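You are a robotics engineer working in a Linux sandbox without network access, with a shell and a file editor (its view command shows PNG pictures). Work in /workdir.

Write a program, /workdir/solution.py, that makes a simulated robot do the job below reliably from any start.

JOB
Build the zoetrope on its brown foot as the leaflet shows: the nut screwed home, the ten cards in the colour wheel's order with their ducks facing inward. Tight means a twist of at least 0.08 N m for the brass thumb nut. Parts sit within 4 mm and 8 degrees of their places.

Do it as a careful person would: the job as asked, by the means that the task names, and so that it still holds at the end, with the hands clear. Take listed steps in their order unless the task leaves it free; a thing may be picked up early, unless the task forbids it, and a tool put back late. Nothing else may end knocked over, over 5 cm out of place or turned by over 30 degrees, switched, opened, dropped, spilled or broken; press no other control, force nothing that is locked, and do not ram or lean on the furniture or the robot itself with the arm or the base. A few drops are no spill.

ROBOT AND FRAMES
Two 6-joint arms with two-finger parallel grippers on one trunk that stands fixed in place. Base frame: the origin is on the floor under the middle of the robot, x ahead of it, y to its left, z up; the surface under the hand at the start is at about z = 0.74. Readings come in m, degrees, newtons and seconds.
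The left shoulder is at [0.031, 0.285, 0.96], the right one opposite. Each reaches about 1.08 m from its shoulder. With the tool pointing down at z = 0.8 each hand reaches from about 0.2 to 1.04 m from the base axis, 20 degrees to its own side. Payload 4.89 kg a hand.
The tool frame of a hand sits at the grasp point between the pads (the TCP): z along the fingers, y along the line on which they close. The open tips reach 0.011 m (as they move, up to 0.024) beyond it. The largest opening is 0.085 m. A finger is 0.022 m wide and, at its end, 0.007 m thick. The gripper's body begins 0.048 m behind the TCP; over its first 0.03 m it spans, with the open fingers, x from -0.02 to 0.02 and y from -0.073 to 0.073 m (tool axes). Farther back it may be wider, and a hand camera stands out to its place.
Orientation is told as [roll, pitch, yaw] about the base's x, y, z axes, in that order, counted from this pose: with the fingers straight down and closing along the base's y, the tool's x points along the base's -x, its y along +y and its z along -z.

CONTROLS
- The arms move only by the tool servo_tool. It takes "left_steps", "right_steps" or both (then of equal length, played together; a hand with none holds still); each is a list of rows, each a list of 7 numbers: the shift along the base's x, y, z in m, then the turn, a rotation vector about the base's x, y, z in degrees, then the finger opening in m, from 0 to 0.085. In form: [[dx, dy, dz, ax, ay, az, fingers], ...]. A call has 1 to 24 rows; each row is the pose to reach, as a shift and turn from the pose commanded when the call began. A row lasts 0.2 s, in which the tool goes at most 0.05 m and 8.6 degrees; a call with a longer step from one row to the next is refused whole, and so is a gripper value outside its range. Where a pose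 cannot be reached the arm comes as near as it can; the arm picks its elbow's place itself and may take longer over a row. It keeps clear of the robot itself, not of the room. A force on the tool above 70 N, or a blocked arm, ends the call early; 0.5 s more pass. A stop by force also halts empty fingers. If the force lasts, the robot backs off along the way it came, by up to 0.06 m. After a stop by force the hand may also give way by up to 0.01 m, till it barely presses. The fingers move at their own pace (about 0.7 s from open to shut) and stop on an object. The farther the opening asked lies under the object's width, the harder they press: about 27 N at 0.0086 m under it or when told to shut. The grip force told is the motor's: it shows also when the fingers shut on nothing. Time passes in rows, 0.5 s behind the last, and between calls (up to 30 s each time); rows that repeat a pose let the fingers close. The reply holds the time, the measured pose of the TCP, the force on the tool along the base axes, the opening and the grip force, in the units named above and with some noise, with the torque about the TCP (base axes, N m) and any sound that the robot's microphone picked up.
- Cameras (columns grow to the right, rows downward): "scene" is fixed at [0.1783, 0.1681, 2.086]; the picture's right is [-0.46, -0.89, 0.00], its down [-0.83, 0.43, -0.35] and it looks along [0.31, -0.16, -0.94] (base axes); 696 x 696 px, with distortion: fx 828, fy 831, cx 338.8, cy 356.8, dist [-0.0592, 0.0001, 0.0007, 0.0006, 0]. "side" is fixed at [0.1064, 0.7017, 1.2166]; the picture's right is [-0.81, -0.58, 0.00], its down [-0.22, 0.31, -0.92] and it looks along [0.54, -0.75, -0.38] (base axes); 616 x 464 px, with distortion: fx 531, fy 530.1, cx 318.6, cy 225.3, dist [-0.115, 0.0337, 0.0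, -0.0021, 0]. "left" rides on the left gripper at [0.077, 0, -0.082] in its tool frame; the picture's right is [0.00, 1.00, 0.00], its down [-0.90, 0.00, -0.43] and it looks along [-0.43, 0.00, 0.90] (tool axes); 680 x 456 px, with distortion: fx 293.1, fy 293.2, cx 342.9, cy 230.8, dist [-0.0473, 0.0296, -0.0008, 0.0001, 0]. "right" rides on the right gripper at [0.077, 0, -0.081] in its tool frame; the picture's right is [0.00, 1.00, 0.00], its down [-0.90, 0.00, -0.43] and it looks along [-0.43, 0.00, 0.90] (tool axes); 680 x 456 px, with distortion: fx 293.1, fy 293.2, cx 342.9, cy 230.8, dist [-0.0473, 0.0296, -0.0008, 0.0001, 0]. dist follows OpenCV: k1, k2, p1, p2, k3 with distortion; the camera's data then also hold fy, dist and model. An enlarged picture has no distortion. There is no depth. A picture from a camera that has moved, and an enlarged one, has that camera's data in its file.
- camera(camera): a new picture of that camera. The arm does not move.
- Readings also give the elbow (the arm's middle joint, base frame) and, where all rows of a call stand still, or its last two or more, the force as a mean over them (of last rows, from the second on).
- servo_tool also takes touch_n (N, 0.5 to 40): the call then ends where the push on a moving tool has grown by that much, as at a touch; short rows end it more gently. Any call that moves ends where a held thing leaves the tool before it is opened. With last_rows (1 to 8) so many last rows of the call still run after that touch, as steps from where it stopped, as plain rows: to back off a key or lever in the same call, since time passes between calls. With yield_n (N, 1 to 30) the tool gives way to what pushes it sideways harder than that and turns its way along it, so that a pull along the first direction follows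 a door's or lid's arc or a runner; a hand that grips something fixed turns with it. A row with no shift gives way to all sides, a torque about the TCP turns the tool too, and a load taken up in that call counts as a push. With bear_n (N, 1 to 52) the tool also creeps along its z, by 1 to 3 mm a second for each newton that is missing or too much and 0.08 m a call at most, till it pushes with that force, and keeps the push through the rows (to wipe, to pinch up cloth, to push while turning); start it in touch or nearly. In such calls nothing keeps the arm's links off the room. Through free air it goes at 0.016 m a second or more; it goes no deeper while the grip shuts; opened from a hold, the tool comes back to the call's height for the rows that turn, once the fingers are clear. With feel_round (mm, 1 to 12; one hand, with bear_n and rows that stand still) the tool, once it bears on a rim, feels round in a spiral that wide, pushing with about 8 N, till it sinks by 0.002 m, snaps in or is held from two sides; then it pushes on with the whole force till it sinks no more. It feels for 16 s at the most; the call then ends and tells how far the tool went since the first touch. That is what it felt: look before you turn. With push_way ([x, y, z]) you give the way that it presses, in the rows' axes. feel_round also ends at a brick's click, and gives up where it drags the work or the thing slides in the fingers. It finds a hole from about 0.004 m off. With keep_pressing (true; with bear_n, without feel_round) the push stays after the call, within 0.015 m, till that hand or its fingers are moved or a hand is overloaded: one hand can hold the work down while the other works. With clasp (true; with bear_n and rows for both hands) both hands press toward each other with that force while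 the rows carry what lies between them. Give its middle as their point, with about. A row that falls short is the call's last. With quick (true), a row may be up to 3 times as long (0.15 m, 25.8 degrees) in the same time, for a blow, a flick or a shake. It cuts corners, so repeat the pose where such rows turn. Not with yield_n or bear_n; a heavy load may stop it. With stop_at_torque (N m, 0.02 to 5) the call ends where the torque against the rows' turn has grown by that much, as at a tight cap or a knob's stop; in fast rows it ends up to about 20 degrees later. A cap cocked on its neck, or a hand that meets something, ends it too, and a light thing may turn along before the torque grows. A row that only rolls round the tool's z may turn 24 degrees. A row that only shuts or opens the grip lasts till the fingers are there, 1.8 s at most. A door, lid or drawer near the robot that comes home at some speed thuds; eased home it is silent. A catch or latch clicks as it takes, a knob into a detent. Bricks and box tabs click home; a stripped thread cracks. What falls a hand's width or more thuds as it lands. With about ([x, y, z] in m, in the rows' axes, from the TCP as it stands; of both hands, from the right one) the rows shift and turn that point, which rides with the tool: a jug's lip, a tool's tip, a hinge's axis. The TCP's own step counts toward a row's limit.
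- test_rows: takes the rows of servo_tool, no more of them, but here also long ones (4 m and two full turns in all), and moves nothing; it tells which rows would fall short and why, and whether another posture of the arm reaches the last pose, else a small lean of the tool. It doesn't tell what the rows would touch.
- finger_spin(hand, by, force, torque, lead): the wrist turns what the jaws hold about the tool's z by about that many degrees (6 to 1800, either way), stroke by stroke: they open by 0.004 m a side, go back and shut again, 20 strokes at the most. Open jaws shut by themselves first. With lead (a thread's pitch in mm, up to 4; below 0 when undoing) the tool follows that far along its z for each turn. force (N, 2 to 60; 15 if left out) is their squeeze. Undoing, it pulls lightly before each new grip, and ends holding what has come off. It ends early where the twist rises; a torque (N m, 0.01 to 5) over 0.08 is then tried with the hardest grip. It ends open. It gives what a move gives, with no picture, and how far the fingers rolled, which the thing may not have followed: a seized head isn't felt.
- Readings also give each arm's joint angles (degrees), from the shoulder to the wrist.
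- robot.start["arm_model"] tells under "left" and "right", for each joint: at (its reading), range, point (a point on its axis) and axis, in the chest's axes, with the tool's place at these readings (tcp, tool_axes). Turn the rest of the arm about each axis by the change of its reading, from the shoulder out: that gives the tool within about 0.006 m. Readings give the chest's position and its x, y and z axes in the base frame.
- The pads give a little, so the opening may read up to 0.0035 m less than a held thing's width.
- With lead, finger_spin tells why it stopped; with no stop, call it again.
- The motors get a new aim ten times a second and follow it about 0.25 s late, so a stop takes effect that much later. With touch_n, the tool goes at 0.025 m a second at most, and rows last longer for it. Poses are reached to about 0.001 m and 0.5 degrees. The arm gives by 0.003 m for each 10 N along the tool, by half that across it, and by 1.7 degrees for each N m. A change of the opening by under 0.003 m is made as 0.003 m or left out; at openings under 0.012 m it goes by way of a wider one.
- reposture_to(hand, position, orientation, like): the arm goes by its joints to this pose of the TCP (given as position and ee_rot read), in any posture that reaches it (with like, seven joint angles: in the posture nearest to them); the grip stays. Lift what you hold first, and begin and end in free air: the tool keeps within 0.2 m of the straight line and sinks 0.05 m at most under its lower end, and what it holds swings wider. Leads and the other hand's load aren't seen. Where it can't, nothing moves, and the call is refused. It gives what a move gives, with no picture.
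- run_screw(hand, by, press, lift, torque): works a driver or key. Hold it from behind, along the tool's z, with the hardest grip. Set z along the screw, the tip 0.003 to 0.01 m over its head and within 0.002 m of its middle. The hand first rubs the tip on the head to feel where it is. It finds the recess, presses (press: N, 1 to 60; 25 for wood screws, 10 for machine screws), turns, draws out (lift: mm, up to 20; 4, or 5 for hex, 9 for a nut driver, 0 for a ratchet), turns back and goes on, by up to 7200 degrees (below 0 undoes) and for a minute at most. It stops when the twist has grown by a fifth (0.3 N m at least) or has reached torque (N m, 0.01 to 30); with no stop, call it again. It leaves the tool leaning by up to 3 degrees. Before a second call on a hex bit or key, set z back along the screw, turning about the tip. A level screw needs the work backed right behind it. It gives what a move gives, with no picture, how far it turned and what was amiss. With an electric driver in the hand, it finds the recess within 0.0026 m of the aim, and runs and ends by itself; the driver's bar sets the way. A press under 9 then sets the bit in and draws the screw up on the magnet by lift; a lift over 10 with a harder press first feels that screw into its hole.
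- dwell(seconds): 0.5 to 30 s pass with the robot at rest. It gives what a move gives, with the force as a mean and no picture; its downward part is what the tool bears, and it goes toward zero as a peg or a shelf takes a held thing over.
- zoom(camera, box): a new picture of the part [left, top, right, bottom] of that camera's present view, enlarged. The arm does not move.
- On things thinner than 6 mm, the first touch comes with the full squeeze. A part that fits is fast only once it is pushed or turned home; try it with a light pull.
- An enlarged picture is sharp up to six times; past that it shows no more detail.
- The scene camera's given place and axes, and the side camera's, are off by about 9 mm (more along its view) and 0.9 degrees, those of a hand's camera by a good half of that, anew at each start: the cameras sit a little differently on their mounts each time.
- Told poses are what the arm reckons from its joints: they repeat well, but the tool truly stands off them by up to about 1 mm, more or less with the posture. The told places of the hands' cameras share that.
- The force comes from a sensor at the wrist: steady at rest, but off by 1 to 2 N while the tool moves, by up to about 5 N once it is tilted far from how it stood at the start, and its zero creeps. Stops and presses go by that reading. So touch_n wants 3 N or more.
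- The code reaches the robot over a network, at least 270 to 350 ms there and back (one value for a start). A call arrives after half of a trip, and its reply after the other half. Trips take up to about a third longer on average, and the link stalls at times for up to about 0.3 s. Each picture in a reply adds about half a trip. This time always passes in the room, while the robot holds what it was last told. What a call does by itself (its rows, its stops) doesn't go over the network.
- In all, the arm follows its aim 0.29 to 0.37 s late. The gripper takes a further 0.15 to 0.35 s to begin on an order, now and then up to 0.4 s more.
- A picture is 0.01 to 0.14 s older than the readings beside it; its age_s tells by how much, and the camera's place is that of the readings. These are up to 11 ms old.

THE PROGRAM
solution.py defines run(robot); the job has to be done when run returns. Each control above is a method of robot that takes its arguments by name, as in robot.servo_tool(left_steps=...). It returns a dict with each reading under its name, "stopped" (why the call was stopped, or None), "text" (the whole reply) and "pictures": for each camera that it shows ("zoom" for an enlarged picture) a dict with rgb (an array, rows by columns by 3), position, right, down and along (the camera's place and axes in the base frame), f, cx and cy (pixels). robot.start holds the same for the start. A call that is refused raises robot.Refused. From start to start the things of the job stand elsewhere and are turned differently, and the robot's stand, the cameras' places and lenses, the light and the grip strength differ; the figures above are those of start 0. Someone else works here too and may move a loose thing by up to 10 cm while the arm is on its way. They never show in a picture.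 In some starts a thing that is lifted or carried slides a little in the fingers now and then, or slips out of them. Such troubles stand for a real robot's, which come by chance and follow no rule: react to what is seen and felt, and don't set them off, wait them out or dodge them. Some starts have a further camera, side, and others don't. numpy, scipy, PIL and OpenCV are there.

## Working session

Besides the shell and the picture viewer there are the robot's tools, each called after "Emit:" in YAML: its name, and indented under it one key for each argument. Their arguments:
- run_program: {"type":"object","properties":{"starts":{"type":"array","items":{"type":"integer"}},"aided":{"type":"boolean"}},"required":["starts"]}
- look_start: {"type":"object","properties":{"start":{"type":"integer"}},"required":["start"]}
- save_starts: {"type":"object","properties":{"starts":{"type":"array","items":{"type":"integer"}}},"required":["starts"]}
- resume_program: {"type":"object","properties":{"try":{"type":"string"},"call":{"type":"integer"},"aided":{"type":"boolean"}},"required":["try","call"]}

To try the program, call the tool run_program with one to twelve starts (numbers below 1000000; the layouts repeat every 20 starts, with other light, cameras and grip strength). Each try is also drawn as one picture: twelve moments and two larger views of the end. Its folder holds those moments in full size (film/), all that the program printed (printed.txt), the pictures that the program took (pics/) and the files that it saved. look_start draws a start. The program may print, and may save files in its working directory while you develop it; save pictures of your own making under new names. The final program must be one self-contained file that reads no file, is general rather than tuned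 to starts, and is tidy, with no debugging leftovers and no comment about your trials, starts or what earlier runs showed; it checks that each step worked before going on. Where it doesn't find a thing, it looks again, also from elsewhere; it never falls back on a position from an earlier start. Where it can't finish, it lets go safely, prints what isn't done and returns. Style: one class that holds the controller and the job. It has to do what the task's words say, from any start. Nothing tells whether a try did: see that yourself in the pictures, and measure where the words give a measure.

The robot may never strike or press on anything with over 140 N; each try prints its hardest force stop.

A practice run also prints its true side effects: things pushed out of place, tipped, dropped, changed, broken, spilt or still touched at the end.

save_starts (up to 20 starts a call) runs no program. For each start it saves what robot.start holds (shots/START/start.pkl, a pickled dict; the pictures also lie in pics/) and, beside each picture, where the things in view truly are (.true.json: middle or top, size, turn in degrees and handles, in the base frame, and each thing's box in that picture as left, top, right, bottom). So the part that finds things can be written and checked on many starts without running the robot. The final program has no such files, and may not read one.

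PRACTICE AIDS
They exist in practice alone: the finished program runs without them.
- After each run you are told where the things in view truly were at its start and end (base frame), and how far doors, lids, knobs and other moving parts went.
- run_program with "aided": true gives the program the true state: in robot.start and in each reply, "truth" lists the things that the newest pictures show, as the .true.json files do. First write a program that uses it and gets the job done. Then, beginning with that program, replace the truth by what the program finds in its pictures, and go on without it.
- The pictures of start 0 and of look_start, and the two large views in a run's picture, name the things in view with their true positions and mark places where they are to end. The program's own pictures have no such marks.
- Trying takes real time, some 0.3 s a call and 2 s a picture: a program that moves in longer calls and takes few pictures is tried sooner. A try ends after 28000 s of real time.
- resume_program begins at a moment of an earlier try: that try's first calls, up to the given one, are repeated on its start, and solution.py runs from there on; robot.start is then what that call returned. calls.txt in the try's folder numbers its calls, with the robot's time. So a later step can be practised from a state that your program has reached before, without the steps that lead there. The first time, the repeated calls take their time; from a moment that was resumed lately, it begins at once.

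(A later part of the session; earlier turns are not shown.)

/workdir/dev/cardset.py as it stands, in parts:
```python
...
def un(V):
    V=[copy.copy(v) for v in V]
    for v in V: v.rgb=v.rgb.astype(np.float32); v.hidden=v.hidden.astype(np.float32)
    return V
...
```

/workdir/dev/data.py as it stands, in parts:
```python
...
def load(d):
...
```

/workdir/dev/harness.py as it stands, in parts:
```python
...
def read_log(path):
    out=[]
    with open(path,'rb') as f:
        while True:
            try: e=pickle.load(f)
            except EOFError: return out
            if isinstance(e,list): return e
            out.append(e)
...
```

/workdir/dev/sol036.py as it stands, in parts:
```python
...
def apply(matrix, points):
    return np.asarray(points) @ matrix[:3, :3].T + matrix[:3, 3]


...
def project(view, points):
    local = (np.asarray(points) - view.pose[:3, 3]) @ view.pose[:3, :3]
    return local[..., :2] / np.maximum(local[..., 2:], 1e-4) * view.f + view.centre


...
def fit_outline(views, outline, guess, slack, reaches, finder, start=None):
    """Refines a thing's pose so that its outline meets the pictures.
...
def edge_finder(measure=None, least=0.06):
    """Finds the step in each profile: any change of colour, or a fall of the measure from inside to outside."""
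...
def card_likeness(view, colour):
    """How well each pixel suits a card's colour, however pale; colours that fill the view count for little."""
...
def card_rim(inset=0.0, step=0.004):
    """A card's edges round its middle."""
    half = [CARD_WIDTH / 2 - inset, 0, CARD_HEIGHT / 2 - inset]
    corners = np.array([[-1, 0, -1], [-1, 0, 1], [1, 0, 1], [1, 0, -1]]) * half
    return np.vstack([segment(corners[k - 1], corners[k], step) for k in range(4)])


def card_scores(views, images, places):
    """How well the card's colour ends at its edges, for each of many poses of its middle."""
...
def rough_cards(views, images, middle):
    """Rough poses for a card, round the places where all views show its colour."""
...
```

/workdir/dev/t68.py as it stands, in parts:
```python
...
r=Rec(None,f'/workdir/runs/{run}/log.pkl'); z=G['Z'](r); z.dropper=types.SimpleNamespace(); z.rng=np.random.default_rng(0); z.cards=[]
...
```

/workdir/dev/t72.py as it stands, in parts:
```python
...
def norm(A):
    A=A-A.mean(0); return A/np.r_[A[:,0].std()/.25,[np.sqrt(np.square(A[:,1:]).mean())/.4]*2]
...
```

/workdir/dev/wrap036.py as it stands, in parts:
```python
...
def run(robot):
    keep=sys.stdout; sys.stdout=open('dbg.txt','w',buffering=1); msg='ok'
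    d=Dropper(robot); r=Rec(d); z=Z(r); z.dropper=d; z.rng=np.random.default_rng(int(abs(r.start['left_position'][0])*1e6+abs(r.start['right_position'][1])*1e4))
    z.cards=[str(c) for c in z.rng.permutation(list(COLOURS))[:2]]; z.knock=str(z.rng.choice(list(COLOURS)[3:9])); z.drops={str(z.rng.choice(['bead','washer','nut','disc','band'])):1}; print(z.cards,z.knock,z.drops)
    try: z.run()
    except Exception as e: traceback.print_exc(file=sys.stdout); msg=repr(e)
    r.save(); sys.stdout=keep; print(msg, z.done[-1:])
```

View /tmp/m.jpg

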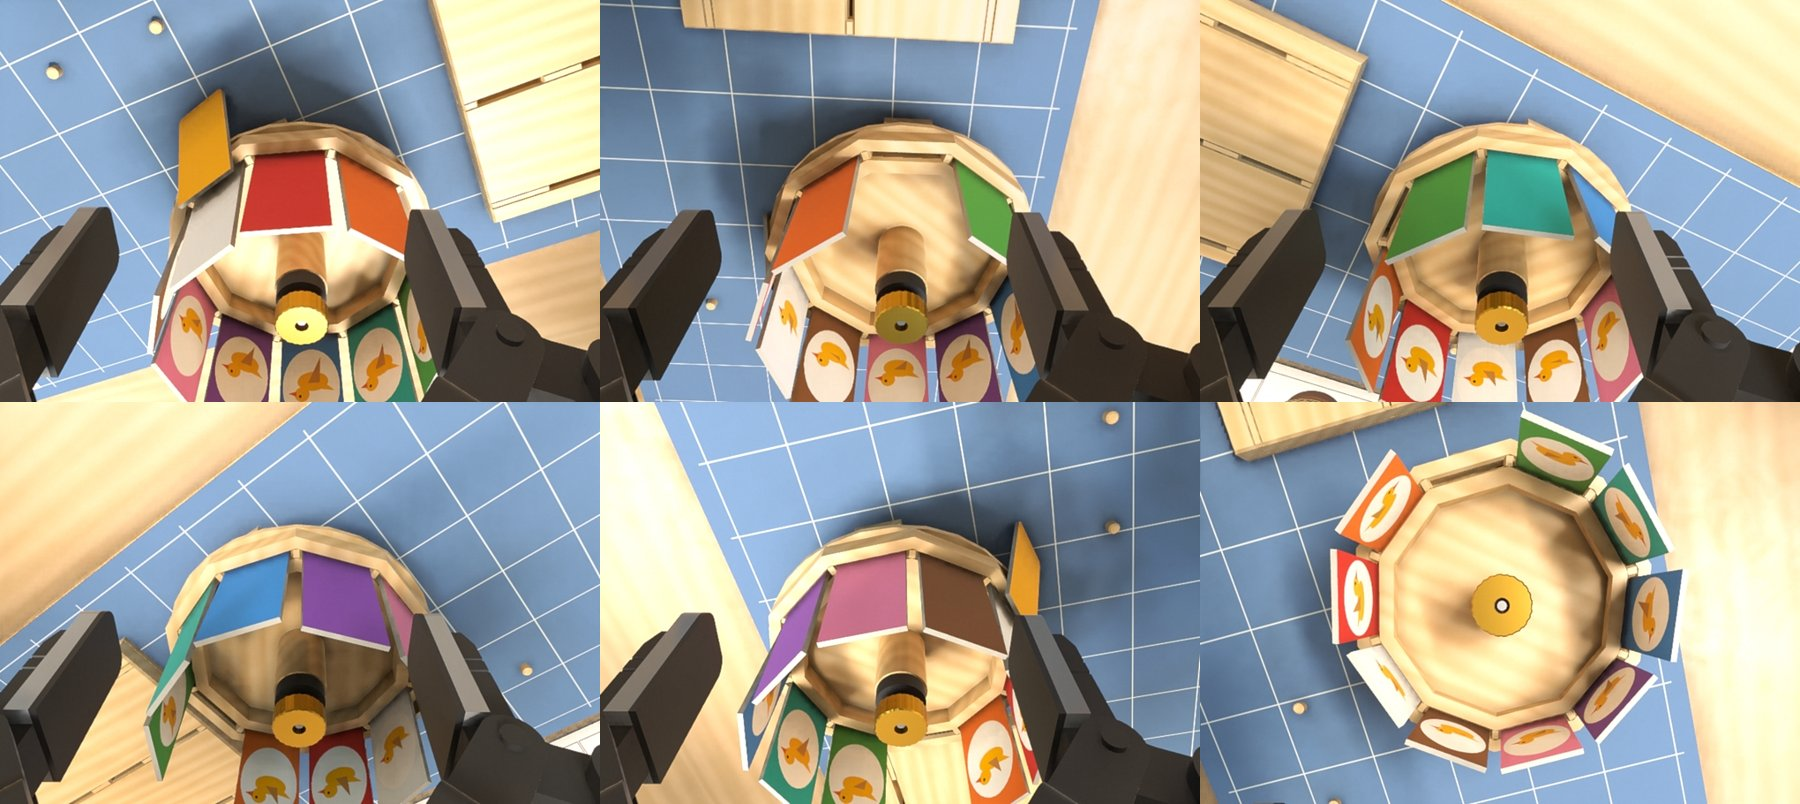

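```bash
cd /workdir/dev && cat src/a_search.py
```

```text
# ---------------------------------------------------------------- a card that has fallen

CARD_MIDDLE = pose([0, 0, CARD_HEIGHT / 2])


def card_likeness(view, colour):
    """How well each pixel suits a card's colour, however pale; colours that fill the view count for little."""
    light, red, blue = tones(cv2.GaussianBlur(view.rgb, (0, 0), 1.0))
    known = np.array(COLOURS[colour][0])
    share = np.clip((red * known[0] + blue * known[1]) / (known @ known + 1e-6), 0.5, 1.3)
    like = np.exp(-((red - share * known[0]) ** 2 + (blue - share * known[1]) ** 2) / 0.2 ** 2)
    bins = tuple(np.clip((tone + 2) / step, 0, 59).astype(int)
                 for tone, step in ((light, 0.15), (red, 0.07), (blue, 0.07)))
    counts = np.zeros((60, 60, 60))
    np.add.at(counts, bins, 1.0 / like.size)
    common = uniform_filter(counts, 3)[bins] * 27
    return (like / (1 + (common / 0.06) ** 2) * (1 - view.hidden)).astype(np.float32)


def soften(views, images, size):
    return [cv2.GaussianBlur(image, (0, 0), size * view.f / 0.25) for view, image in zip(views, images)]


def card_rim(inset=0.0, step=0.004):
    """A card's edges round its middle."""
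    half = [CARD_WIDTH / 2 - inset, 0, CARD_HEIGHT / 2 - inset]
    corners = np.array([[-1, 0, -1], [-1, 0, 1], [1, 0, 1], [1, 0, -1]]) * half
    return np.vstack([segment(corners[k - 1], corners[k], step) for k in range(4)])


def card_scores(views, images, places):
    """How well the card's colour ends at its edges, for each of many poses of its middle."""
    inside, outside = card_rim(0.004, 0.007)[:, :3], card_rim(-0.005, 0.009)[:, :3]
    inside = inside[np.abs(inside[:, 2]) > 0.02]
    total = 0.0
    for view, image in zip(views, images):
        sight = places[:, :3, 3] - view.pose[:3, 3]
        facing = np.abs((sight * places[:, :3, 1]).sum(1)) / np.linalg.norm(sight, axis=1)
        within, round_it = (sample(image, project(view, placed(places, points)), 0.0).mean(1)
                            for points in (inside, outside))
        total = total + np.sqrt(facing) * (within - round_it)
    return total / len(views)


def rough_cards(views, images, middle):
    """Rough poses for a card, round the places where all views show its colour."""
    soft, blurred = (soften(views, images, size) for size in (0.003, 0.01))
    points = np.concatenate([plane_points(np.r_[middle[:2], z], (0.18, 0.18), 0.006)
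                             for z in np.arange(0, 0.09, 0.012)])
    votes = sum(np.sqrt(sample(image, project(view, points), 0.0)) for view, image in zip(views, blurred)).ravel()
    points = points.reshape(-1, 3)
    turns = np.array([pose(rotation=turn(yaw, roll) @ turn(pitch=spin)) for roll in range(0, 91, 18)
                      for yaw in range(0, 360, 20 if roll < 70 else 45 if roll < 90 else 360)
                      for spin in range(0, 180, 20)])
    shifts = raster(*[spread(0.012, 0.012)] * 3, 0, 0, 0)
    for _ in range(4):
        peak = points[votes.argmax()]
        votes[np.linalg.norm((points - peak) * [1, 1, 0.4], axis=1) < 0.025] = 0
        places = (pose(peak) @ shifts[:, None] @ turns).reshape(-1, 4, 4)
        scores = np.concatenate([card_scores(views, soft, batch) for batch in np.array_split(places, 8)])
        for place in places[np.argsort(-scores)[:60:6]]:
            place = climb(partial(card_scores, views, soft), place, [0.005] * 3 + [10] * 3, (1, 1, 0.6, 0.6))
            yield climb(partial(card_scores, views, images), place, [0.005] * 3 + [10] * 3, (0.3, 0.3))


def flat_cards(views, middle):
    """Rough poses for a card that lies flat, by its edges alone: glare may have taken its colour."""
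    def score(width, places):
        return sum(edge_scores(view, card_rim(step=0.009), places, width, FACING, True) for view in views)

    shifts, flat = spread(0.15, 0.006), pose(rotation=turn(roll=90))
    places = pose(middle * [1, 1, 0]) @ raster(shifts, shifts, 0.002, 0, 0, range(0, 180, 12)) @ flat
    places[:, 2, 3] += terrain(places[:, :3, 3], True)
    for peak in peaks_of(score(0.005, places), places[:, :3, 3], 0.015, 4):
        yield climb(partial(score, 0.003), places[peak], [0.002, 0, 0.002, 0, 4, 0], (1, 1, 0.5))


def cut_corners(view, middle):
    """How much is missing from the corners at a card's lower end, less that at its upper end."""
    inward, missing = np.arange(-0.002, 0.0061, 0.00025), 0.0
    across, along = np.meshgrid(CARD_WIDTH / 2 - inward, CARD_HEIGHT / 2 - inward, indexing="ij")
    for side, end in product((-1, 1), (-1, 1)):
        points = apply(middle, np.stack([side * across, 0 * across, end * along], -1))
        level = np.log(sample(view.rgb, project(view, points), 0.0) + 30)
        inside = np.exp(-np.square((level - level[20:, 20:].mean((0, 1))) / 0.15).sum(-1))
        square = np.outer(inside[:, -6:].mean(1), inside[-6:].mean(0))
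        clean = inside[18:, 18:].min() * (1 - inside[:3].mean()) * (1 - inside[:, :3].mean())
        missing -= end * clean * np.clip((square - inside)[:20, :20].sum() / 32, -0.5, 1.5)
    return missing


def right_way_round(views, colour, middle):
    """A card's pose, turned so that the duck is in front and its head up; and whether the views leave no doubt."""
    def tone(xs, zs):
        pixels = project(view, apply(middle, [[x, 0, z] for x in xs for z in zs]))
        return np.array(tones(np.median(sample(view.rgb, pixels[None], 0.0), (0, 1))))

    def unlike(one, other):
        return ramp(np.linalg.norm((one - other) * [0.4, 1, 1]), 0.15, 0.35)

    front, up, xs = 0.0, 2.5 * middle[2, 2], spread(0.006, 0.002)
    for view in views:
        sight = apply(inverse(middle), view.pose[:3, 3])
        facing = sight[1] / np.linalg.norm(sight)
        ends = [tone((-0.015, 0.015), end * np.array([0.02, 0.022, 0.024])) for end in (-1, 1)]
        if max(colour_miss(end[1:], colour, 0.3) for end in ends) < 0.35 and abs(facing) > 0.2:
            lower, upper = (unlike(tone(xs, end * np.array([0.02, 0.022, 0.024])), ends[end > 0]) for end in (-1, 1))
            duck = unlike(tone(xs, spread(0.002, 0.001)), np.mean(ends, 0))
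            front += facing * (2 * max(duck, lower, upper) - 1)
            up += 3 * abs(facing) * (upper - lower)
        up += facing ** 2 * cut_corners(view, middle)
    print('   way round: front %.2f up %.2f' % (front, up))  #DBG
    sure, (front, up) = bool(abs(front) > 0.5 and abs(up) > 1.5), np.copysign(1, [front, up])
    return middle @ np.diag([front * up, front, up, 1]), sure


def search_card(views, colour, middle, likely, taken):
    """The pose of the middle of a card that lies anyhow near a place, and the share of its edges that is seen.

    likely holds poses to try as well, taken those of the other cards.
    """
    images, fits = [card_likeness(view, colour) for view in views], []
    for place in (*likely, *rough_cards(views, images, middle), *flat_cards(views, middle)):
        for _ in range(2):
            place, _, share = fit_outline(views, card_rim(step=0.002), place, [0.004] * 3 + [8] * 3,
                                          (0.004, 0.003, 0.002), edge_finder())
        share *= all(np.linalg.norm((place - other)[:3, 3]) > 0.009 for other in taken)
        fits.append((place, share, share ** 2 * card_scores(views, images, place[None])[0]))
    return best_of(fits)[:2]


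# ---------------------------------------------------------------- a round part that has fallen

def shape_of(name):
    """Points on a thing's rims, in its own frame."""
    if name in CARD_HOLDS:
        return apply(CARD_MIDDLE, card_rim(step=0.006)[:, :3])
    if name == "band":
        rims = [(BAND_OUTER, 0), (BAND_OUTER, BAND_HEIGHT)]
    else:
        rims = [(PARTS[name].radius, height) for height in PARTS[name].wall]
        rims += {"nut": [(NUT_BOSS, 0)], "disc": [(DISC_RADIUS, 0), (DISC_RADIUS, RIM)]}.get(name, [])
    return np.vstack([circle(*rim, 36)[:, :3] for rim in rims])


def upside_down(name, place):
    """A ring's or the band's pose once it is turned over with its wall staying in place."""
    return place @ pose((BAND_HEIGHT if name == "band" else sum(PARTS[name].wall)) * UP, turn(roll=180))


def peaks_of(scores, points, apart, count):
    """The indices of the best scores whose points lie apart."""
    for _ in range(count):
        yield scores.argmax()
        scores = np.where(np.linalg.norm(points - points[scores.argmax()], axis=1) < apart, -9, scores)


def silhouette_scores(views, levels, shape, width, places):
    """How much of a shape's silhouette runs along a change of colour, for each of many poses."""
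    rims, total = placed(places, shape), 0.0
    for view, level in zip(views, levels):
        ways = np.cross(places[0, :3, 3] - view.pose[:3, 3], heading(np.arange(0, 360, 15)) @ view.pose[:3, :3].T)
        ways /= np.linalg.norm(ways, axis=1, keepdims=True)
        points = np.take_along_axis(rims, (rims @ ways.T).argmax(1)[..., None], 1)
        inside, outside = (sample(level, project(view, points + side * ways)) for side in (-width, width))
        total = total + np.nan_to_num(np.tanh(np.linalg.norm(inside - outside, axis=-1) / 0.4)).mean(1)
    return total


def rough_rings(views, name, middle):
    """Rough poses for a bead, washer or nut, round the places where all views show its colour."""
    images = [(likeness(view.rgb, name) * (1 - view.hidden)).astype(np.float32) for view in views]
    core, surround = (soften(views, images, size) for size in (0.005, 0.018))
    sharp, soft = (soften(views, [np.log(view.rgb + 30) for view in views], size) for size in (0.0004, 0.001))
    points = np.concatenate([plane_points(np.r_[middle[:2], z], (0.16, 0.16), 0.004)
                             for z in np.arange(-0.01, 0.1, 0.008)])
    votes = sum(np.sqrt(sample(np.maximum(blob - round_it, 0), project(view, points), 0.0))
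                for view, blob, round_it in zip(views, core, surround))
    points, centred = points.reshape(-1, 3), pose(-np.mean(PARTS[name].wall) * UP)
    wall = apply(centred, shape_of(name)[:72:2])
    rough = partial(silhouette_scores, views, soft, wall, 0.002)
    fine = partial(silhouette_scores, views, sharp, wall, 0.0008)
    turns = np.array([pose(rotation=lean) for lean in leanings([30, 60, 90], 20)])
    shifts = raster(spread(0.004, 0.002), spread(0.004, 0.002), spread(0.009, 0.003), 0, 0, 0)
    for peak in peaks_of(votes.ravel(), points, 0.02, 4):
        places = (pose(points[peak]) @ shifts[:, None] @ turns).reshape(-1, 4, 4)
        level_first = rough(places) + 9 * (places[:, 2, 2] == 1)
        for start in peaks_of(level_first, places[:, :3, 2] ** 2, 0.2, 4):
            place = climb(rough, places[start], [0.0015] * 3 + [5, 5, 0], (1, 1))
            yield climb(fine, place, [0.001] * 3 + [5, 5, 0], (1, 1, 0.5)) @ centred


def rough_hoops(views, name, middle):
    """Rough poses for the band or the disc, by the ring of its red wall or of its dark slots."""
    def score(images, places):
        marks = [(weight, placed(places, circle(radius, 0, 20)[:, :3])) for radius, weight in rings]
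        return sum(weight * sample(image, project(view, points), 0.0).mean(1)
                   for view, image in zip(views, images) for weight, points in marks)

    if name == "band":
        rings, height, images = [(BAND_OUTER, 1)], BAND_HEIGHT / 2, [likeness(view.rgb, name) for view in views]
    else:
        rings, height = [(SLOT_RADIUS, 1), (0.04, -1)], RIM
        images = [ramp(darkness(view.rgb, int(0.008 * view.f / 0.27) | 1), 0.1, 0.5) for view in views]
    images = [(image * (1 - view.hidden)).astype(np.float32) for view, image in zip(views, images)]
    soft, blurred = (soften(views, images, size) for size in (0.002, 0.007))
    shifts = raster(spread(0.12, 0.015), spread(0.12, 0.015), np.arange(0, 0.13, 0.016), 0, 0, 0)
    places = np.array([pose(middle * [1, 1, 0]) @ shifts @ pose(rotation=lean)
                       for lean in leanings([20, 40, 60, 80], 30)])
    scores, places = np.concatenate([score(blurred, batch) for batch in places]), places.reshape(-1, 4, 4)
    rough = [climb(partial(score, blurred), places[peak], [0.007] * 3 + [7, 7, 0], (1, 1, 1, 0.5))
             for peak in peaks_of(scores, places[:, :3, 3] + 0.07 * places[:, :3, 2], 0.025, 20)]
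    rough = np.array([climb(partial(score, soft), place, [0.003] * 3 + [3, 3, 0], (1, 1, 1, 0.5)) for place in rough])
    levels = soften(views, [np.log(view.rgb + 30) for view in views], 0.002)
    for place in rough[np.argsort(-score(soft, rough))[:4]] @ pose(-height * UP):
        yield place
        for width in (0.012, 0.006, 0.003):
            place = climb(partial(silhouette_scores, views, levels, 0.975 * shape_of(name), width), place,
                          [0.5 * width] * 3 + [500 * width] * 2 + [0], (1, 1, 0.5))
        yield place


def search_round(views, name, middle, likely):
    """The best fit for a round part that lies anyhow near a place; likely holds poses to try as well."""
    fits = []
    for place in (*likely, *(rough_rings if name in RINGS else rough_hoops)(views, name, middle)):
        if name == "band":
            fits.append(fit_band(views, place, [0.01, 0.01, 0.01, 8, 8, 1e-3]))
        elif name == "disc":
            facing = sorted(views, key=lambda view: -view.pose[:3, 3] @ place[:3, 2])
            fits += [fit_disc(view, place, [0.006, 0.006, 0.008, 8, 8, 20]) for view in facing[:2]]
        else:
            fits += [fit_outline(views, ring_outline(name), guess, [0.002] * 3 + [8, 8, 1e-3],
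                                 (0.002, 0.0015, 0.001, 0.0007), edge_finder())
                     for guess in (place, upside_down(name, place))[:1 + (name == "nut")]]
    return best_of(fits)
```

```bash
cd /workdir/dev && cat cardset.py t65.py t66.py t68.py; ls -la /tmp/*.pkl | head -30; nproc; df -h /workdir | tail -1
```

```text
from data import *
import copy
def un(V):
    V=[copy.copy(v) for v in V]
    for v in V: v.rgb=v.rgb.astype(np.float32); v.hidden=v.hidden.astype(np.float32)
    return V
SL=[pose([x, y, RACK_FLOOR], turn(90)) @ CARD_MIDDLE for x, ys in RACK_ROWS.items() for y in ys]
def all_cases():
    import t43
    out=[]
    for e in t43.F:
        out.append(SimpleNamespace(s=e[-1][-3:],colour=e[0],near=np.array(e[1]),V=e[2],t=e[3],taken=t43.A(e).other_cards()))
    for f in sorted(glob.glob('/workdir/runs/03*/cards.pkl')):
        for colour,middle,V,t,T,likely,taken,res in pickle.load(open(f,'rb')):
            if t and np.linalg.norm((t['p']-middle)[:2])<.17: out.append(SimpleNamespace(s=f.split('/')[-2][-4:],colour=colour,near=middle,V=V,t=t,taken=taken))
    return out
from cardset import *
import time
C=all_cases(); out={}
for i,c in enumerate(C):
    if i%2!=int(sys.argv[1]): continue
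    V=un(c.V); images=[card_likeness(v,c.colour) for v in V]; fits=[]; t0=time.time()
    flat=list(flat_cards(V,c.near)); t1=time.time()
    for src,L in (('slot',SL),('rough',list(rough_cards(V,images,c.near))),('flat',flat)):
        for place in L:
            for _ in range(2): place,_,share=fit_outline(V,card_rim(step=0.002),place,[0.004]*3+[8]*3,(0.004,0.003,0.002),edge_finder())
            share*=all(np.linalg.norm((place-o)[:3,3])>0.009 for o in c.taken)
            fits.append((src,np.linalg.norm(place[:3,3]-c.t['p']),share,card_scores(V,images,place[None])[0]))
    out[i]=(c.s,c.colour,c.t['tilt'],int(c.t['p'][2]*1e3),V[0].f,fits,t1-t0,time.time()-t0)
    pickle.dump(out,open(f'/tmp/flat{sys.argv[1]}.pkl','wb'))
import pickle,numpy as np
D={**pickle.load(open('/tmp/flat0.pkl','rb')),**pickle.load(open('/tmp/flat1.pkl','rb'))}
print(len(D),'time flat %.1f all %.1f'%tuple(np.mean([d[6:] for d in D.values()],0)))
for name,srcs,k in (('old',('slot','rough'),0),('flat',('slot','rough','flat'),0),('flat+.1',('slot','rough','flat'),.1),('flat+.25',('slot','rough','flat'),.25)):
    bad=[]
    for i,d in sorted(D.items()):
        f=max((f for f in d[5] if f[0] in srcs),key=lambda f:f[2]**2*(f[3]+k))
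        if f[1]>.006: bad.append('%d:%s %s t%d z%d %s e%.0f s%.2f %s'%(i,d[0],d[1][:3],d[2],d[3],'W' if d[4]<700 else 'n',f[1]*1e3,f[2],f[0]))
    print(name,len(bad),' | '.join(bad))
fl=[d for d in D.values() if abs(d[2]-90)<5]
print('flat cases',len(fl),'hit by flat seeds',sum(any(f[0]=='flat' and f[1]<.005 for f in d[5]) for d in fl))
print('worst false share',sorted([round(max([f[2] for f in d[5] if f[1]>.012],default=0),2) for d in D.values()])[-12:])
# replay: collects the drum close-ups with the truth, and the planner's states
import sys,pickle,copy,io,contextlib,types
sys.path.insert(0,'/workdir/dev')
import numpy as np
from harness import *
run=sys.argv[1]; n=run[:3]
G={}; exec(open(f'/workdir/dev/wrap{n}.py').read(),G); S=sys.modules['sol'+n]
def pk(v):
    v=copy.copy(v); v.rgb=v.rgb.astype(np.float16); v.hidden=v.hidden.astype(np.uint8); return v
r=Rec(None,f'/workdir/runs/{run}/log.pkl'); z=G['Z'](r); z.dropper=types.SimpleNamespace(); z.rng=np.random.default_rng(0); z.cards=[]
drums=[]; plans=[]; cards=[]
def truth():
    T=[{**t,'p':np.array(t['centre'])-z.C()} for t in r.now if t['name']=='picture card']
    return T if len(T)==10 else None
old=S.cards_in_drum
def cd(view,axis):
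    res=old(view,axis); drums.append((pk(view),axis,res,truth(),list(z.rack))); return res
S.cards_in_drum=cd
oldp=z.plan_rescue
def pr(middle,sure):
    plans.append((r.k,middle,sure,copy.deepcopy({k:getattr(z,k) for k in 'rack standing axis board mount loose done failed'.split()}))); return oldp(middle,sure)
z.plan_rescue=pr
olds=S.search_card
def sc(views,colour,middle,likely,taken):
    res=olds(views,colour,middle,likely,taken); T=truth()
    cards.append((colour,middle,[pk(v) for v in views],T and T[list(S.COLOURS).index(colour)],T,likely,taken,res)); return res
S.search_card=sc
with contextlib.redirect_stdout(io.StringIO()):
    try: z.run()
    except EOFError as e: print(e,file=sys.stderr)
pickle.dump((drums,plans),open(f'/workdir/runs/{run}/drums.pkl','wb')); pickle.dump(cards,open(f'/workdir/runs/{run}/cards.pkl','wb')); print(run,len(drums),len(plans),r.k)
-rw-r--r-- 1 agent agent 125809 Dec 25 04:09 /tmp/R.pkl
-rw-r--r-- 1 agent agent 198435 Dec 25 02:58 /tmp/flat0.pkl
-rw-r--r-- 1 agent agent 198435 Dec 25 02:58 /tmp/flat1.pkl
-rw-r--r-- 1 agent agent 398417 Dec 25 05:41 /tmp/gaps.pkl
-rw-r--r-- 1 agent agent  24890 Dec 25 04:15 /tmp/wheel0.pkl
-rw-r--r-- 1 agent agent  25578 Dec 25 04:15 /tmp/wheel1.pkl
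2
/dev/vda        252G   23G   59G  28% /
```

```bash
cd /workdir/dev && python3 - <<'PY'
s=open('t68.py').read()
s=s.replace("z.rng=np.random.default_rng(0); z.cards=[]","""z.rng=np.random.default_rng(int(abs(r.start['left_position'][0])*1e6+abs(r.start['right_position'][1])*1e4))
src=open(f'/workdir/dev/wrap{n}.py').read(); exec([l for l in src.split('\\n') if l.startswith('    z.cards=')][0].strip(),{**G,'z':z,'print':lambda *a:0})""")
open('t68.py','w').write(s)
PY
(time (ls -d ../runs/036_start* ../runs/035_start* | xargs -n1 basename | OMP_NUM_THREADS=1 OPENBLAS_NUM_THREADS=1 xargs -P2 -n1 python3 t68.py)) 2>&1 | tail -20
```

```text
Still running in the background as job /tmp/bash_jobs.1000/3266d7711655 (pid 12826).
```

```bash
cat /tmp/bash_jobs.1000/3266d7711655/stdout | tail -20; cd /workdir/dev; python3 - <<'PY'
from cardset import *
import glob
n=0
for f in sorted(glob.glob('/workdir/runs/03[56]*/cards.pkl')):
    row=[]
    for colour,middle,V,t,T,likely,taken,res in pickle.load(open(f,'rb')):
        n+=1
        row.append('%s%s e%s s%.2f'%(colour[:3],'W' if V[0].f<700 else 'n',t and round(np.linalg.norm(res[0][:3,3]-t['p'])*1e3),res[1]))
    print(f.split('/')[-2],' | '.join(row))
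print(n)
PY
```

```text
035_start4155 8 5 724
035_start4126 12 10 931
035_start4162 10 9 832
035_start4177 10 6 700
035_start4188 13 7 788
035_start4190 12 9 831
036_start4177 12 5 752
036_start4203 8 4 698
036_start4214 13 5 822
036_start4225 9 5 707
036_start4231 13 6 865
036_start4256 12 9 881

real	14m12.402s
user	26m46.146s
sys	0m9.897s
035_start4126 yelW e2 s0.65 | yeln e2 s0.69 | yelW e2 s0.65 | yeln e2 s0.69 | yelW e2 s0.66 | yeln e2 s0.69 | yelW e2 s0.66 | yeln e2 s0.69 | yelW e2 s0.66 | yeln e2 s0.69 | yelW e2 s0.97 | bluW e10 s0.36 | blun e2 s0.59 | bluW e2 s0.88 | pinW e2 s0.59 | pinn e2 s0.68 | pinW e2 s0.96
035_start4155 redW e1 s0.73 | redn e1 s0.72 | redW e1 s0.80 | redW e1 s0.74 | redn e2 s0.86 | teaW e1 s0.72 | tean e1 s0.71 | teaW e1 s0.89
035_start4162 redW e1 s0.68 | redn e2 s0.71 | redW e1 s0.63 | redn e2 s0.70 | redW e1 s0.63 | redn e2 s0.71 | redW e1 s0.62 | redn e2 s0.70 | redW e1 s0.66 | redn e2 s0.68 | redW e1 s0.64 | redn e2 s0.70 | redW e1 s0.80 | oraW e2 s0.57 | oran e3 s0.67 | pinW e2 s0.85
035_start4177 teaW e0 s0.89 | teaW e2 s0.95 | bluW e1 s0.61 | blun e1 s0.74 | bluW e2 s0.87 | pinW e2 s0.83 | pinW e2 s0.98
035_start4188 greW e1 s0.66 | gren e1 s0.79 | greW e2 s0.90 | teaW e1 s0.81 | teaW e2 s0.96 | purW e1 s0.70 | purn e1 s0.79 | purW e2 s0.95 | broW e2 s0.56 | bron e2 s0.51
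035_start4190 redW e1 s0.58 | redn e1 s0.59 | redW e1 s0.80 | redn e2 s0.86 | redW e1 s0.80 | yelW e2 s0.67 | yeln e1 s0.76 | yelW e2 s0.96 | pinW e2 s0.65 | pinn e2 s0.69 | pinW e2 s0.96 | pinW e2 s0.98 | broW e0 s0.57 | bron e2 s0.55
036_start4177 yelW e1 s0.71 | yeln e2 s0.91 | yelW e2 s0.96 | teaW e3 s0.59 | tean e2 s0.64 | teaW e2 s0.95 | pinW e2 s0.84
036_start4203 oraW e2 s0.62 | oran e2 s0.62 | oraW e2 s0.93 | teaW e1 s0.85 | teaW e2 s0.95 | yelW e115 s0.30 | yelW e127 s0.31 | yelW e90 s0.31 | yelW e116 s0.27 | yelW e129 s0.33 | yelW e93 s0.32
036_start4214 redW e1 s0.66 | redn e1 s0.71 | redW e2 s0.78 | redn e2 s0.96 | teaW e1 s0.49 | tean e1 s0.51 | teaW e2 s0.95 | pinW e2 s0.73 | pinn e2 s0.84
036_start4225 purW e0 s0.70 | purn e2 s0.71 | purW e2 s0.66 | purn e2 s0.72 | purW e2 s0.85 | pinW e1 s0.71 | pinn e2 s0.90 | pinW e2 s0.96
036_start4231 redW e1 s0.59 | redn e1 s0.60 | redW e2 s0.85 | teaW e2 s0.73 | tean e2 s0.73 | teaW e2 s0.94 | teaW e31 s0.35 | tean e0 s0.57 | teaW e2 s0.93
036_start4256 greW e1 s0.65 | gren e1 s0.76 | greW e1 s0.88 | purW e1 s0.69 | purn e1 s0.66 | purW e2 s0.93 | purW e2 s0.98 | teaW e1 s0.52 | tean e1 s0.71 | teaW e1 s0.71 | tean e1 s0.71 | teaW e1 s0.79 | tean e1 s0.73 | teaW e2 s0.88
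130
```

```bash
cd /workdir/dev && cat > t74.py <<'PY'
from cardset import *
D=[c for c in pickle.load(open('/workdir/runs/036_start4203/cards.pkl','rb')) if c[0]=='yellow']
def masked(view,image,taken,half):
    image=image.copy()
    for place in taken:
        corners=apply(place,np.array([[-1,0,-1],[-1,0,1],[1,0,1],[1,0,-1]])*half)
        cv2.fillConvexPoly(image,project(view,corners).astype(np.int32),0.0)
    return image
rows=[]
for n,(colour,middle,V,t,T,likely,taken,res) in enumerate(D):
    V=un(V); images=[card_likeness(v,colour) for v in V]
    if n in(0,3): rows.append(np.hstack([cv2.resize(np.dstack([masked(v,i,taken,[.018,0,.036]),i,i])*255*.7+.3*v.rgb,(400,268)) for v,i in zip(V,images)]))
    for name,im in (('plain',images),('duck',[masked(v,i,taken,[.014,0,.018]) for v,i in zip(V,images)]),('whole',[masked(v,i,taken,[.018,0,.036]) for v,i in zip(V,images)])):
        fits=[]
        for place in rough_cards(V,im,middle):
            for _ in range(2): place,_,share=fit_outline(V,card_rim(step=0.002),place,[0.004]*3+[8]*3,(0.004,0.003,0.002),edge_finder())
            share*=all(np.linalg.norm((place-o)[:3,3])>0.009 for o in taken)
            fits.append((round(np.linalg.norm(place[:3,3]-t['p'])*1e3),round(share,2),round(float(card_scores(V,images,place[None])[0]),2),round(float(card_scores(V,im,place[None])[0]),2)))
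        print(n,name,'best',max(fits,key=lambda f:f[1]**2*f[2]),'best masked',max(fits,key=lambda f:f[1]**2*f[3]),'closest',min(fits))
cv2.imwrite('/tmp/m.jpg',np.vstack(rows)[...,::-1].clip(0,255).astype(np.uint8))
PY
time python3 t74.py
```

```text
0 plain best (95, 0.31, 0.21, 0.21) best masked (95, 0.31, 0.21, 0.21) closest (10, 0.25, 0.18, 0.18)
0 duck best (95, 0.3, 0.21, 0.21) best masked (95, 0.3, 0.21, 0.21) closest (11, 0.23, 0.15, 0.16)
0 whole best (126, 0.31, 0.15, 0.17) best masked (126, 0.31, 0.15, 0.17) closest (23, 0.16, 0.16, 0.21)
1 plain best (127, 0.31, 0.15, 0.15) best masked (127, 0.31, 0.15, 0.15) closest (71, 0.12, 0.13, 0.13)
1 duck best (113, 0.26, 0.18, 0.18) best masked (113, 0.26, 0.18, 0.18) closest (68, 0.13, 0.15, 0.15)
1 whole best (79, 0.32, 0.14, 0.1) best masked (84, 0.27, 0.17, 0.15) closest (74, 0.21, 0.09, 0.12)
2 plain best (90, 0.31, 0.22, 0.22) best masked (90, 0.31, 0.22, 0.22) closest (87, 0.22, 0.2, 0.2)
2 duck best (108, 0.31, 0.25, 0.25) best masked (108, 0.31, 0.25, 0.25) closest (84, 0.23, 0.2, 0.2)
2 whole best (105, 0.34, 0.2, 0.14) best masked (118, 0.32, 0.21, 0.2) closest (76, 0.2, 0.12, 0.15)
3 plain best (116, 0.27, 0.19, 0.19) best masked (116, 0.27, 0.19, 0.19) closest (23, 0.19, 0.12, 0.12)
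3 duck best (116, 0.31, 0.15, 0.16) best masked (116, 0.31, 0.15, 0.16) closest (11, 0.2, 0.12, 0.13)
3 whole best (89, 0.27, 0.15, 0.12) best masked (102, 0.28, 0.12, 0.14) closest (16, 0.25, 0.11, 0.13)
4 plain best (129, 0.32, 0.24, 0.24) best masked (129, 0.32, 0.24, 0.24) closest (20, 0.28, 0.17, 0.17)
4 duck best (89, 0.32, 0.21, 0.21) best masked (89, 0.32, 0.21, 0.21) closest (26, 0.25, 0.19, 0.19)
4 whole best (90, 0.3, 0.22, 0.21) best masked (63, 0.28, 0.23, 0.28) closest (23, 0.28, 0.15, 0.18)
5 plain best (93, 0.32, 0.16, 0.16) best masked (93, 0.32, 0.16, 0.16) closest (90, 0.28, 0.16, 0.16)
5 duck best (93, 0.27, 0.2, 0.2) best masked (93, 0.27, 0.2, 0.2) closest (82, 0.3, 0.13, 0.13)
5 whole best (92, 0.31, 0.16, 0.18) best masked (92, 0.31, 0.16, 0.18) closest (86, 0.19, 0.18, 0.19)
real	1m14.894s
user	1m14.706s
sys	0m0.215s
```

View /tmp/m.jpg

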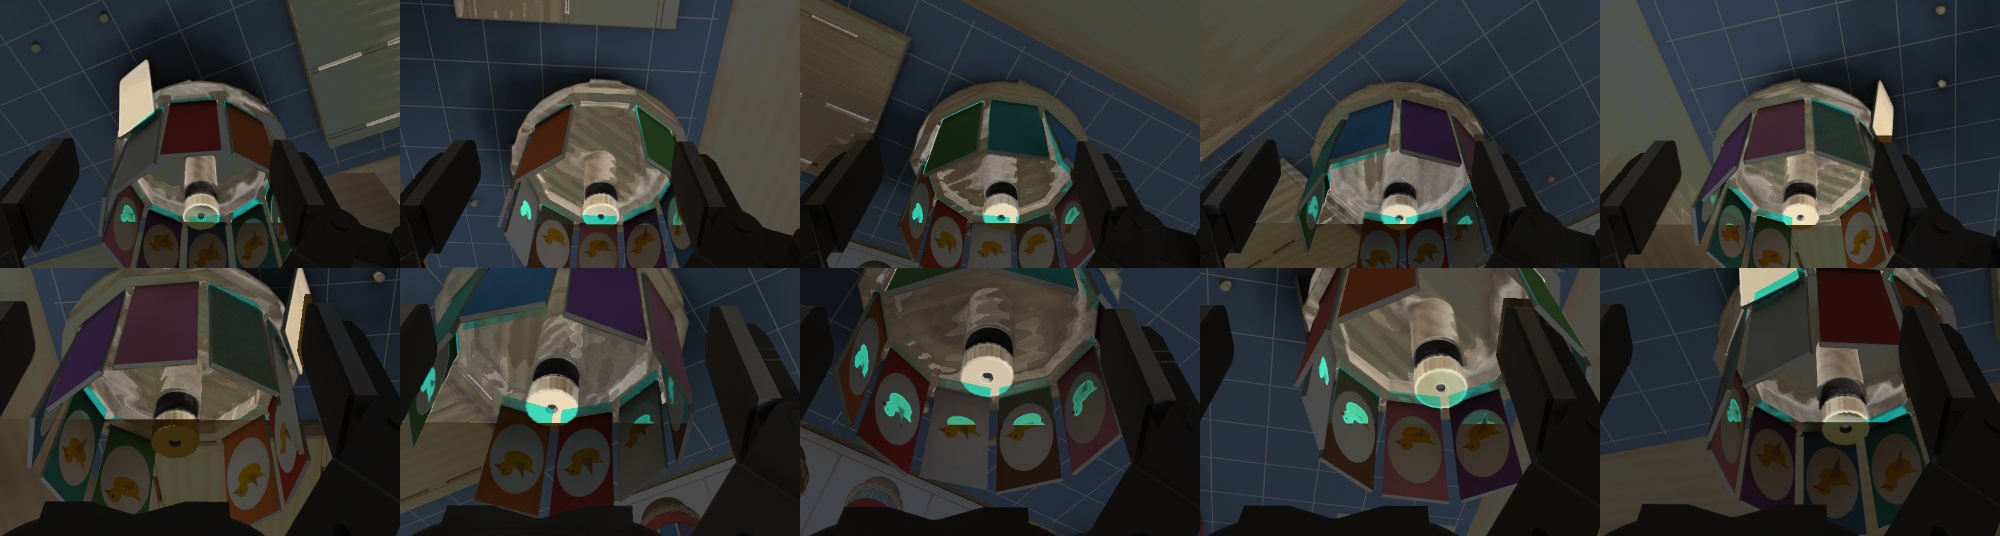

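```bash
cd /workdir && grep -n -A45 "ANOMALY yellow" runs/035_start4126/dbg.txt | grep -v "card search\|way round" | cut -c1-200 | head -36; echo; grep -n -A60 "ANOMALY red" runs/035_start4162/dbg.txt | grep -v "way round" | cut -c1-200 | head -44
```

```text
100:[293 606s] r ANOMALY yellow | tcp [-59.5 -84.2 172. ] [-0.1 -2.3 -0.1] F [0.1, -0.1, -0.2] w 0.0179
101-   drum scores [0.4  0.33 0.33 0.37 0.37 0.33 0.32 0.31 1.28 1.37]
102-   slot misses [0.13 1.16 2.69]
103-[297 611s] r standing {'red': (342, -0.5), 'orange': (306, -0.5)} | tcp [ -3.7   1.7 215.5] [ 0.2  0.2 11.9] F [0.2, -0.1, -0.6] w 0.085
107-plan width 504 ('right', array([30.,  1., 25.]), 'cost 52.23 clear -11.7 spare 63')
108-plan length 346 ('right', array([119.,   0., -16.]), 'cost 8.14 clear 1.6 spare 195')
109-[331 689s] r STOP stopped in row 16 (right hand): the force on the tool changed by as much as was asked; the commanded pose now  | tcp [ -6.4 -71.9  21.8] [119.4   0.3 -15.7] F [-0.3, 0.4, 2.0] w 
113-plan width 504 ('right', array([30.,  1., 25.]), 'cost 52.12 clear -11.7 spare 64')
114-plan length 346 ('right', array([119.,   0., -16.]), 'cost 10.01 clear 1.7 spare 195')
115-[365 760s] r STOP stopped in row 15 (right hand): the force on the tool changed by as much as was asked; the commanded pose now  | tcp [ -6.5 -72.1  21.2] [119.1   0.2 -16.1] F [0.0, 0.1, 1.7] w 0
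119-plan width 504 ('right', array([30.,  1., 25.]), 'cost 51.94 clear -11.6 spare 64')
120-plan length 346 ('right', array([119.,   0., -16.]), 'cost 11.83 clear 1.7 spare 195')
121-[399 831s] r STOP stopped in row 16 (right hand): the force on the tool changed by as much as was asked; the commanded pose now  | tcp [ -6.  -71.4  20.4] [119.5  -0.  -16.1] F [-0.1, 0.1, 1.5] w 
122-[400 833s] r gripped length | tcp [ -5.8 -71.4  20.5] [119.5  -0.  -16.2] F [0.4, 0.8, 2.8] w 0.0698
126-plan width 504 ('right', array([30.,  1., 25.]), 'cost 52.18 clear -11.7 spare 63')
127-plan length 346 ('right', array([119.,   0., -16.]), 'cost 14.08 clear 1.7 spare 195')
128-[435 906s] r STOP stopped in row 15 (right hand): the force on the tool changed by as much as was asked; the commanded pose now  | tcp [ -6.2 -72.   20.4] [119.2  -0.  -16.1] F [0.1, -0.3, 2.2] w 
129-[436 908s] r gripped length | tcp [ -6.2 -72.1  20.8] [119.2   0.1 -16.2] F [0.5, -0.4, 0.9] w 0.0706
133-plan width 504 ('right', array([30.,  1., 25.]), 'cost 52.45 clear -11.8 spare 64')
134-plan length 346 ('right', array([119.,   0., -16.]), 'cost 16.19 clear 1.6 spare 195')
135-[471 981s] r STOP stopped in row 16 (right hand): the force on the tool changed by as much as was asked; the commanded pose now  | tcp [ -6.4 -72.4  19.2] [119.7   0.1 -15.8] F [0.7, 0.1, -0.6] w 
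136-[472 983s] r gripped length | tcp [ -6.3 -72.5  19.4] [119.7   0.2 -15.9] F [0.8, 0.3, -0.5] w 0.0722
137-[472 983s] r lift [56. 21. 22.] | tcp [ -6.3 -72.5  19.4] [119.7   0.2 -15.9] F [0.8, 0.3, -0.5] w 0.0722
138-plan length 792 ('right', array([ 45.,  -0., -15.]), 'cost 3.39 clear 30.5 spare 219')
139-[476 998s] r STOP stopped in row 8 (right hand): the force on the tool changed by as much as was asked; the commanded pose now l | tcp [-118.1  181.8   19.5] [ 44.8  -0.1 -14.9] F [-0.4, 0.4, 1.7]
140-[476 998s] r laid down [-120.  180.    0.] | tcp [-118.1  181.8   19.5] [ 44.8  -0.1 -14.9] F [-0.4, 0.4, 1.7] w 0.0722
143-plan width 12 ('left', array([-46.,   0., -15.]), 'cost 0.31 clear 28.2 spare 384')
144-plan width 576 ('left', array([-46.,   0., -15.]), 'cost 0.31 clear 28.2 spare 384')
145-[498 1049s] l gripped width | tcp [-136.8  196.1   25. ] [-45.8   0.3 -14.7] F [-1.0, -0.7, 2.6] w 0.0359

78:[228 509s] r ANOMALY red | tcp [  15.7 -148.6  171.9] [62.3 -0.6  0.3] F [2.4, -0.5, -0.6] w 0.018
79-   drum scores [0.3  0.36 0.39 0.35 0.34 0.34 0.33 0.36 0.36 0.29]
80-[232 515s] r standing {} | tcp [-30.5  49.8 219.4] [60.   0.  11.7] F [1.4, -0.1, -1.0] w 0.0848
81-   card search red [  12.9 -163.8   18.1] share 0.68
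82-   card search red [  13.2 -163.9   18.4] share 0.71
84-plan width 576 ('right', array([ 1.,  3., 15.]), 'cost 3.34 clear 13.5 spare 176')
85-[267 591s] r gripped width | tcp [   4.6 -165.6   42.2] [ 0.5  2.3 14.6] F [1.7, -1.8, 5.6] w 0.0348
86-   card search red [  13.  -165.6   18.1] share 0.63
87-   card search red [  13.2 -165.7   18.3] share 0.70
89-plan width 576 ('right', array([  0.,   3., -15.]), 'cost 3.66 clear 10.9 spare 280')
90-[303 669s] r gripped width | tcp [  24.9 -166.6   42.5] [  0.5   2.4 -15. ] F [1.1, -1.2, 3.4] w 0.0348
91-   card search red [  13.  -166.6   18.2] share 0.63
92-   card search red [  13.1 -166.6   18.4] share 0.71
94-plan width 576 ('right', array([ 1.,  2., 15.]), 'cost 5.33 clear 13.2 spare 176')
95-[338 748s] r STOP stopped in row 16 (right hand): the force on the tool changed by as much as was asked; the commanded pose now  | tcp [   4.8 -167.9   40.8] [ 1.   2.3 15.1] F [1.0, -0.2, -0.2] w 
96-[339 750s] r gripped width | tcp [   5.3 -168.1   42.1] [ 1.   2.3 15. ] F [0.3, -1.0, 2.3] w 0.0348
97-   card search red [  13.1 -168.5   18.3] share 0.62
98-   card search red [  13.2 -168.6   18.4] share 0.70
100-plan width 576 ('right', array([  0.,   3., -15.]), 'cost 5.74 clear 10.7 spare 285')
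101-[375 830s] r gripped width | tcp [  21.6 -169.3   42.5] [ -0.1   2.5 -14.8] F [1.5, -1.7, 3.3] w 0.0348
102-   card search red [  12.9 -169.5   18.3] share 0.66
103-   card search red [  12.8 -169.6   18.4] share 0.68
105-plan width 576 ('right', array([ 1.,  3., 30.]), 'cost 5.92 clear 4.3 spare 119')
106-[411 912s] r gripped width | tcp [   1.1 -171.4   42.5] [ 1.3  3.2 29.8] F [1.0, -3.7, 4.5] w 0.0337
107-   card search red [  13.  -169.1   18.3] share 0.64
108-   card search red [  13.2 -169.1   18.4] share 0.70
110-plan width 576 ('right', array([ 2.,  3., 15.]), 'cost 7.37 clear 11.9 spare 176')
111-[447 995s] r gripped width | tcp [   5.7 -170.3   42. ] [ 2.2  2.2 15.1] F [0.3, -2.2, 1.6] w 0.0352
112-[447 995s] r lift [11. 10. 22.] | tcp [   5.7 -170.3   42. ] [ 2.2  2.2 15.1] F [0.3, -2.2, 1.6] w 0.0352
113-plan width 792 ('right', array([90., -0., 15.]), 'cost 3.47 clear 28.7 spare 70')
114-[451 1010s] r STOP stopped in row 9 (right hand): the force on the tool changed by as much as was asked; the commanded pose now l | tcp [-120.8  172.2   26.6] [90.3 -0.  14.8] F [1.8, -0.8, 0.1] w
115-[451 1010s] r laid down [-120.  180.    0.] | tcp [-120.8  172.2   26.6] [90.3 -0.  14.8] F [1.8, -0.8, 0.1] w 0.036
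116-   card search red [-120.8  179.2    1.9] share 0.80
118-plan width 12 ('left', array([91., -0., 16.]), 'cost 0.47 clear 27.8 spare 422')
119-plan width 576 ('left', array([91., -0., 16.]), 'cost 0.47 clear 27.8 spare 422')
120-[473 1060s] l gripped width | tcp [-120.9  203.4   24.8] [90.7 -0.  15.5] F [-0.5, 0.1, 3.2] w 0.036
121-[473 1060s] l lift [ 0.  0. 22.] | tcp [-120.9  203.4   24.8] [90.7 -0.  15.5] F [-0.5, 0.1, 3.2] w 0.036
122-[480 1083s] r gripped card | tcp [-94.2  99.1 173.3] [154.8 -52.8   0.2] F [-0.1, 0.9, 1.3] w 0.0024
123-[487 1099s] l spindle [-59.61  -0.24 101.  ] share 1.00 | tcp [-23.9  68.  147.6] [60.1 -0.   0. ] F [0.5, -0.1, -0.4] w 0.0852
124-   drum scores [0.28 0.34 0.35 0.29 0.28 0.28 0.3  0.35 0.31 0.28]
125-[490 1102s] l standing {} | tcp [-33.9  51.8 207.9] [60.1  0.  12. ] F [0.6, 0.2, 0.2] w 0.0852
126-[496 1113s] r drum [-59.8  -0.2  39.9] yaw -0.0 tilt 0.1 | tcp [-70.2 -83.2 143.8] [-7.8 -2.5  0.2] F [1.8, 0.3, 0.0] w 0.0024
127-[497 1113s] r card [-0.8 -0.5  1.1  0.1 -0.2 -0. ] share 0.72 | tcp [-70.2 -83.2 143.8] [-7.8 -2.5  0.2] F [1.8, 0.3, 0.0] w 0.0024
128-[502 1124s] r brought [-0.23 -0.65  0.43] | tcp [-67.2 -62.6 126.5] [-7.7 -2.5  0.2] F [0.7, -0.5, -0.5] w 0.0024
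```

```bash
cd /workdir/dev && cat > t75.py <<'PY'
import glob,sys
from harness import read_log
import re
out=[]
for d in sorted(glob.glob('../runs/03[3-6]_start*')):
    try: lines=open(d+'/dbg.txt').read().split('\n')
    except FileNotFoundError: continue
    hits=[(int(m.group(1)),m.group(2),m.group(3)) for l in lines if (m:=re.match(r'\[(\d+) \d+s\] (\w) gripped (width|length)',l))]
    if not hits: continue
    L=read_log(d+'/log.pkl')
    for k,h,name in hits:
        h='left' if h=='l' else 'right'
        lifted=any(l.startswith('[%d '%k) and ' lift ' in l for l in lines)
        out.append((name,L[k][2][h+'_grip_width'],L[k][2][h+'_finger_force'],lifted,[L[k+j][2][h+'_grip_width'] for j in (1,2,3)],d[-9:]))
for o in sorted(out):
    if o[0]=='length' or o[1]<0.0358 or min(o[4])<0.035: print(o)
print(len(out))
PY
python3 t75.py
```

```text
Traceback (most recent call last):
  File "/workdir/dev/t75.py", line 14, in <module>
    out.append((name,L[k][2][h+'_grip_width'],L[k][2][h+'_finger_force'],lifted,[L[k+j][2][h+'_grip_width'] for j in (1,2,3)],d[-9:]))
                                                                                 ~~~~~~~~~^^^^^^^^^^^^^^^^^
KeyError: 'left_grip_width'
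```

```bash
cd /workdir/dev && sed -i "s/\[L\[k+j\]\[2\]\[h+'_grip_width'\] for j in (1,2,3)\]/[L[k+j][2].get(h+'_grip_width',9) for j in (1,2,3)]/" t75.py && python3 t75.py
```

```text
('length', 0.0698, 4.3, False, [0.0803, 0.0803, 0.085], 'start4126')
('length', 0.0706, 5.4, False, [0.08, 0.08, 0.0846], 'start4126')
('length', 0.072, 12.3, True, [0.072, 0.072, 0.072], 'start2092')
('length', 0.072, 14.2, True, [0.072, 0.072, 0.072], 'start4231')
('length', 0.072, 18.9, True, [0.072, 0.072, 0.072], 'start4203')
('length', 0.0721, 9.5, True, [0.0721, 0.0721, 0.0721], 'start2018')
('length', 0.0722, 10.7, True, [0.0722, 0.0722, 0.0722], 'start4126')
('length', 0.0722, 12.5, True, [0.0722, 0.0683, 0.0842], 'start4225')
('length', 0.0722, 14.3, True, [0.0722, 0.0722, 0.0722], 'start4126')
('length', 0.0722, 15.1, True, [0.0722, 0.0722, 0.0722], 'start4126')
('width', 0.032, 0.1, False, [0.046, 0.046, 0.085], 'start4126')
('width', 0.0324, 0.1, False, [0.0464, 0.0464, 0.0464], 'start4256')
('width', 0.0324, 0.4, False, [0.0464, 0.0464, 0.0464], 'start4256')
('width', 0.0333, 0.4, False, [0.0462, 0.0462, 0.0851], 'start2048')
('width', 0.0337, 5.0, False, [0.0464, 0.0464, 0.0852], 'start4162')
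('width', 0.0348, 4.4, False, [0.0461, 0.0461, 0.0852], 'start4162')
('width', 0.0348, 4.4, False, [0.0461, 0.0461, 0.0852], 'start4162')
('width', 0.0348, 5.3, False, [0.0464, 0.0464, 0.0852], 'start4162')
('width', 0.0348, 5.9, False, [0.0464, 0.0464, 0.0852], 'start4162')
('width', 0.0351, 7.6, True, [0.0351, 0.0351, 0.0316], 'start4225')
('width', 0.0352, 6.0, True, [0.0352, 0.0352, 0.0352], 'start4162')
('width', 0.0356, 6.5, True, [0.0356, 0.0356, 0.0356], 'start4155')
('width', 0.0356, 7.8, True, [0.0356, 0.0356, 0.0356], 'start2092')
('width', 0.0357, 9.7, True, [0.0357, 0.0357, 0.0357], 'start4139')
('width', 0.0359, 12.5, True, [0.0359, 0.0359, 0.0328], 'start4126')
('width', 0.036, 11.8, True, [0.036, 0.036, 0.0313], 'start4190')
('width', 0.0361, 11.1, True, [0.0304, 0.0851, 9], 'start2058')
118
```

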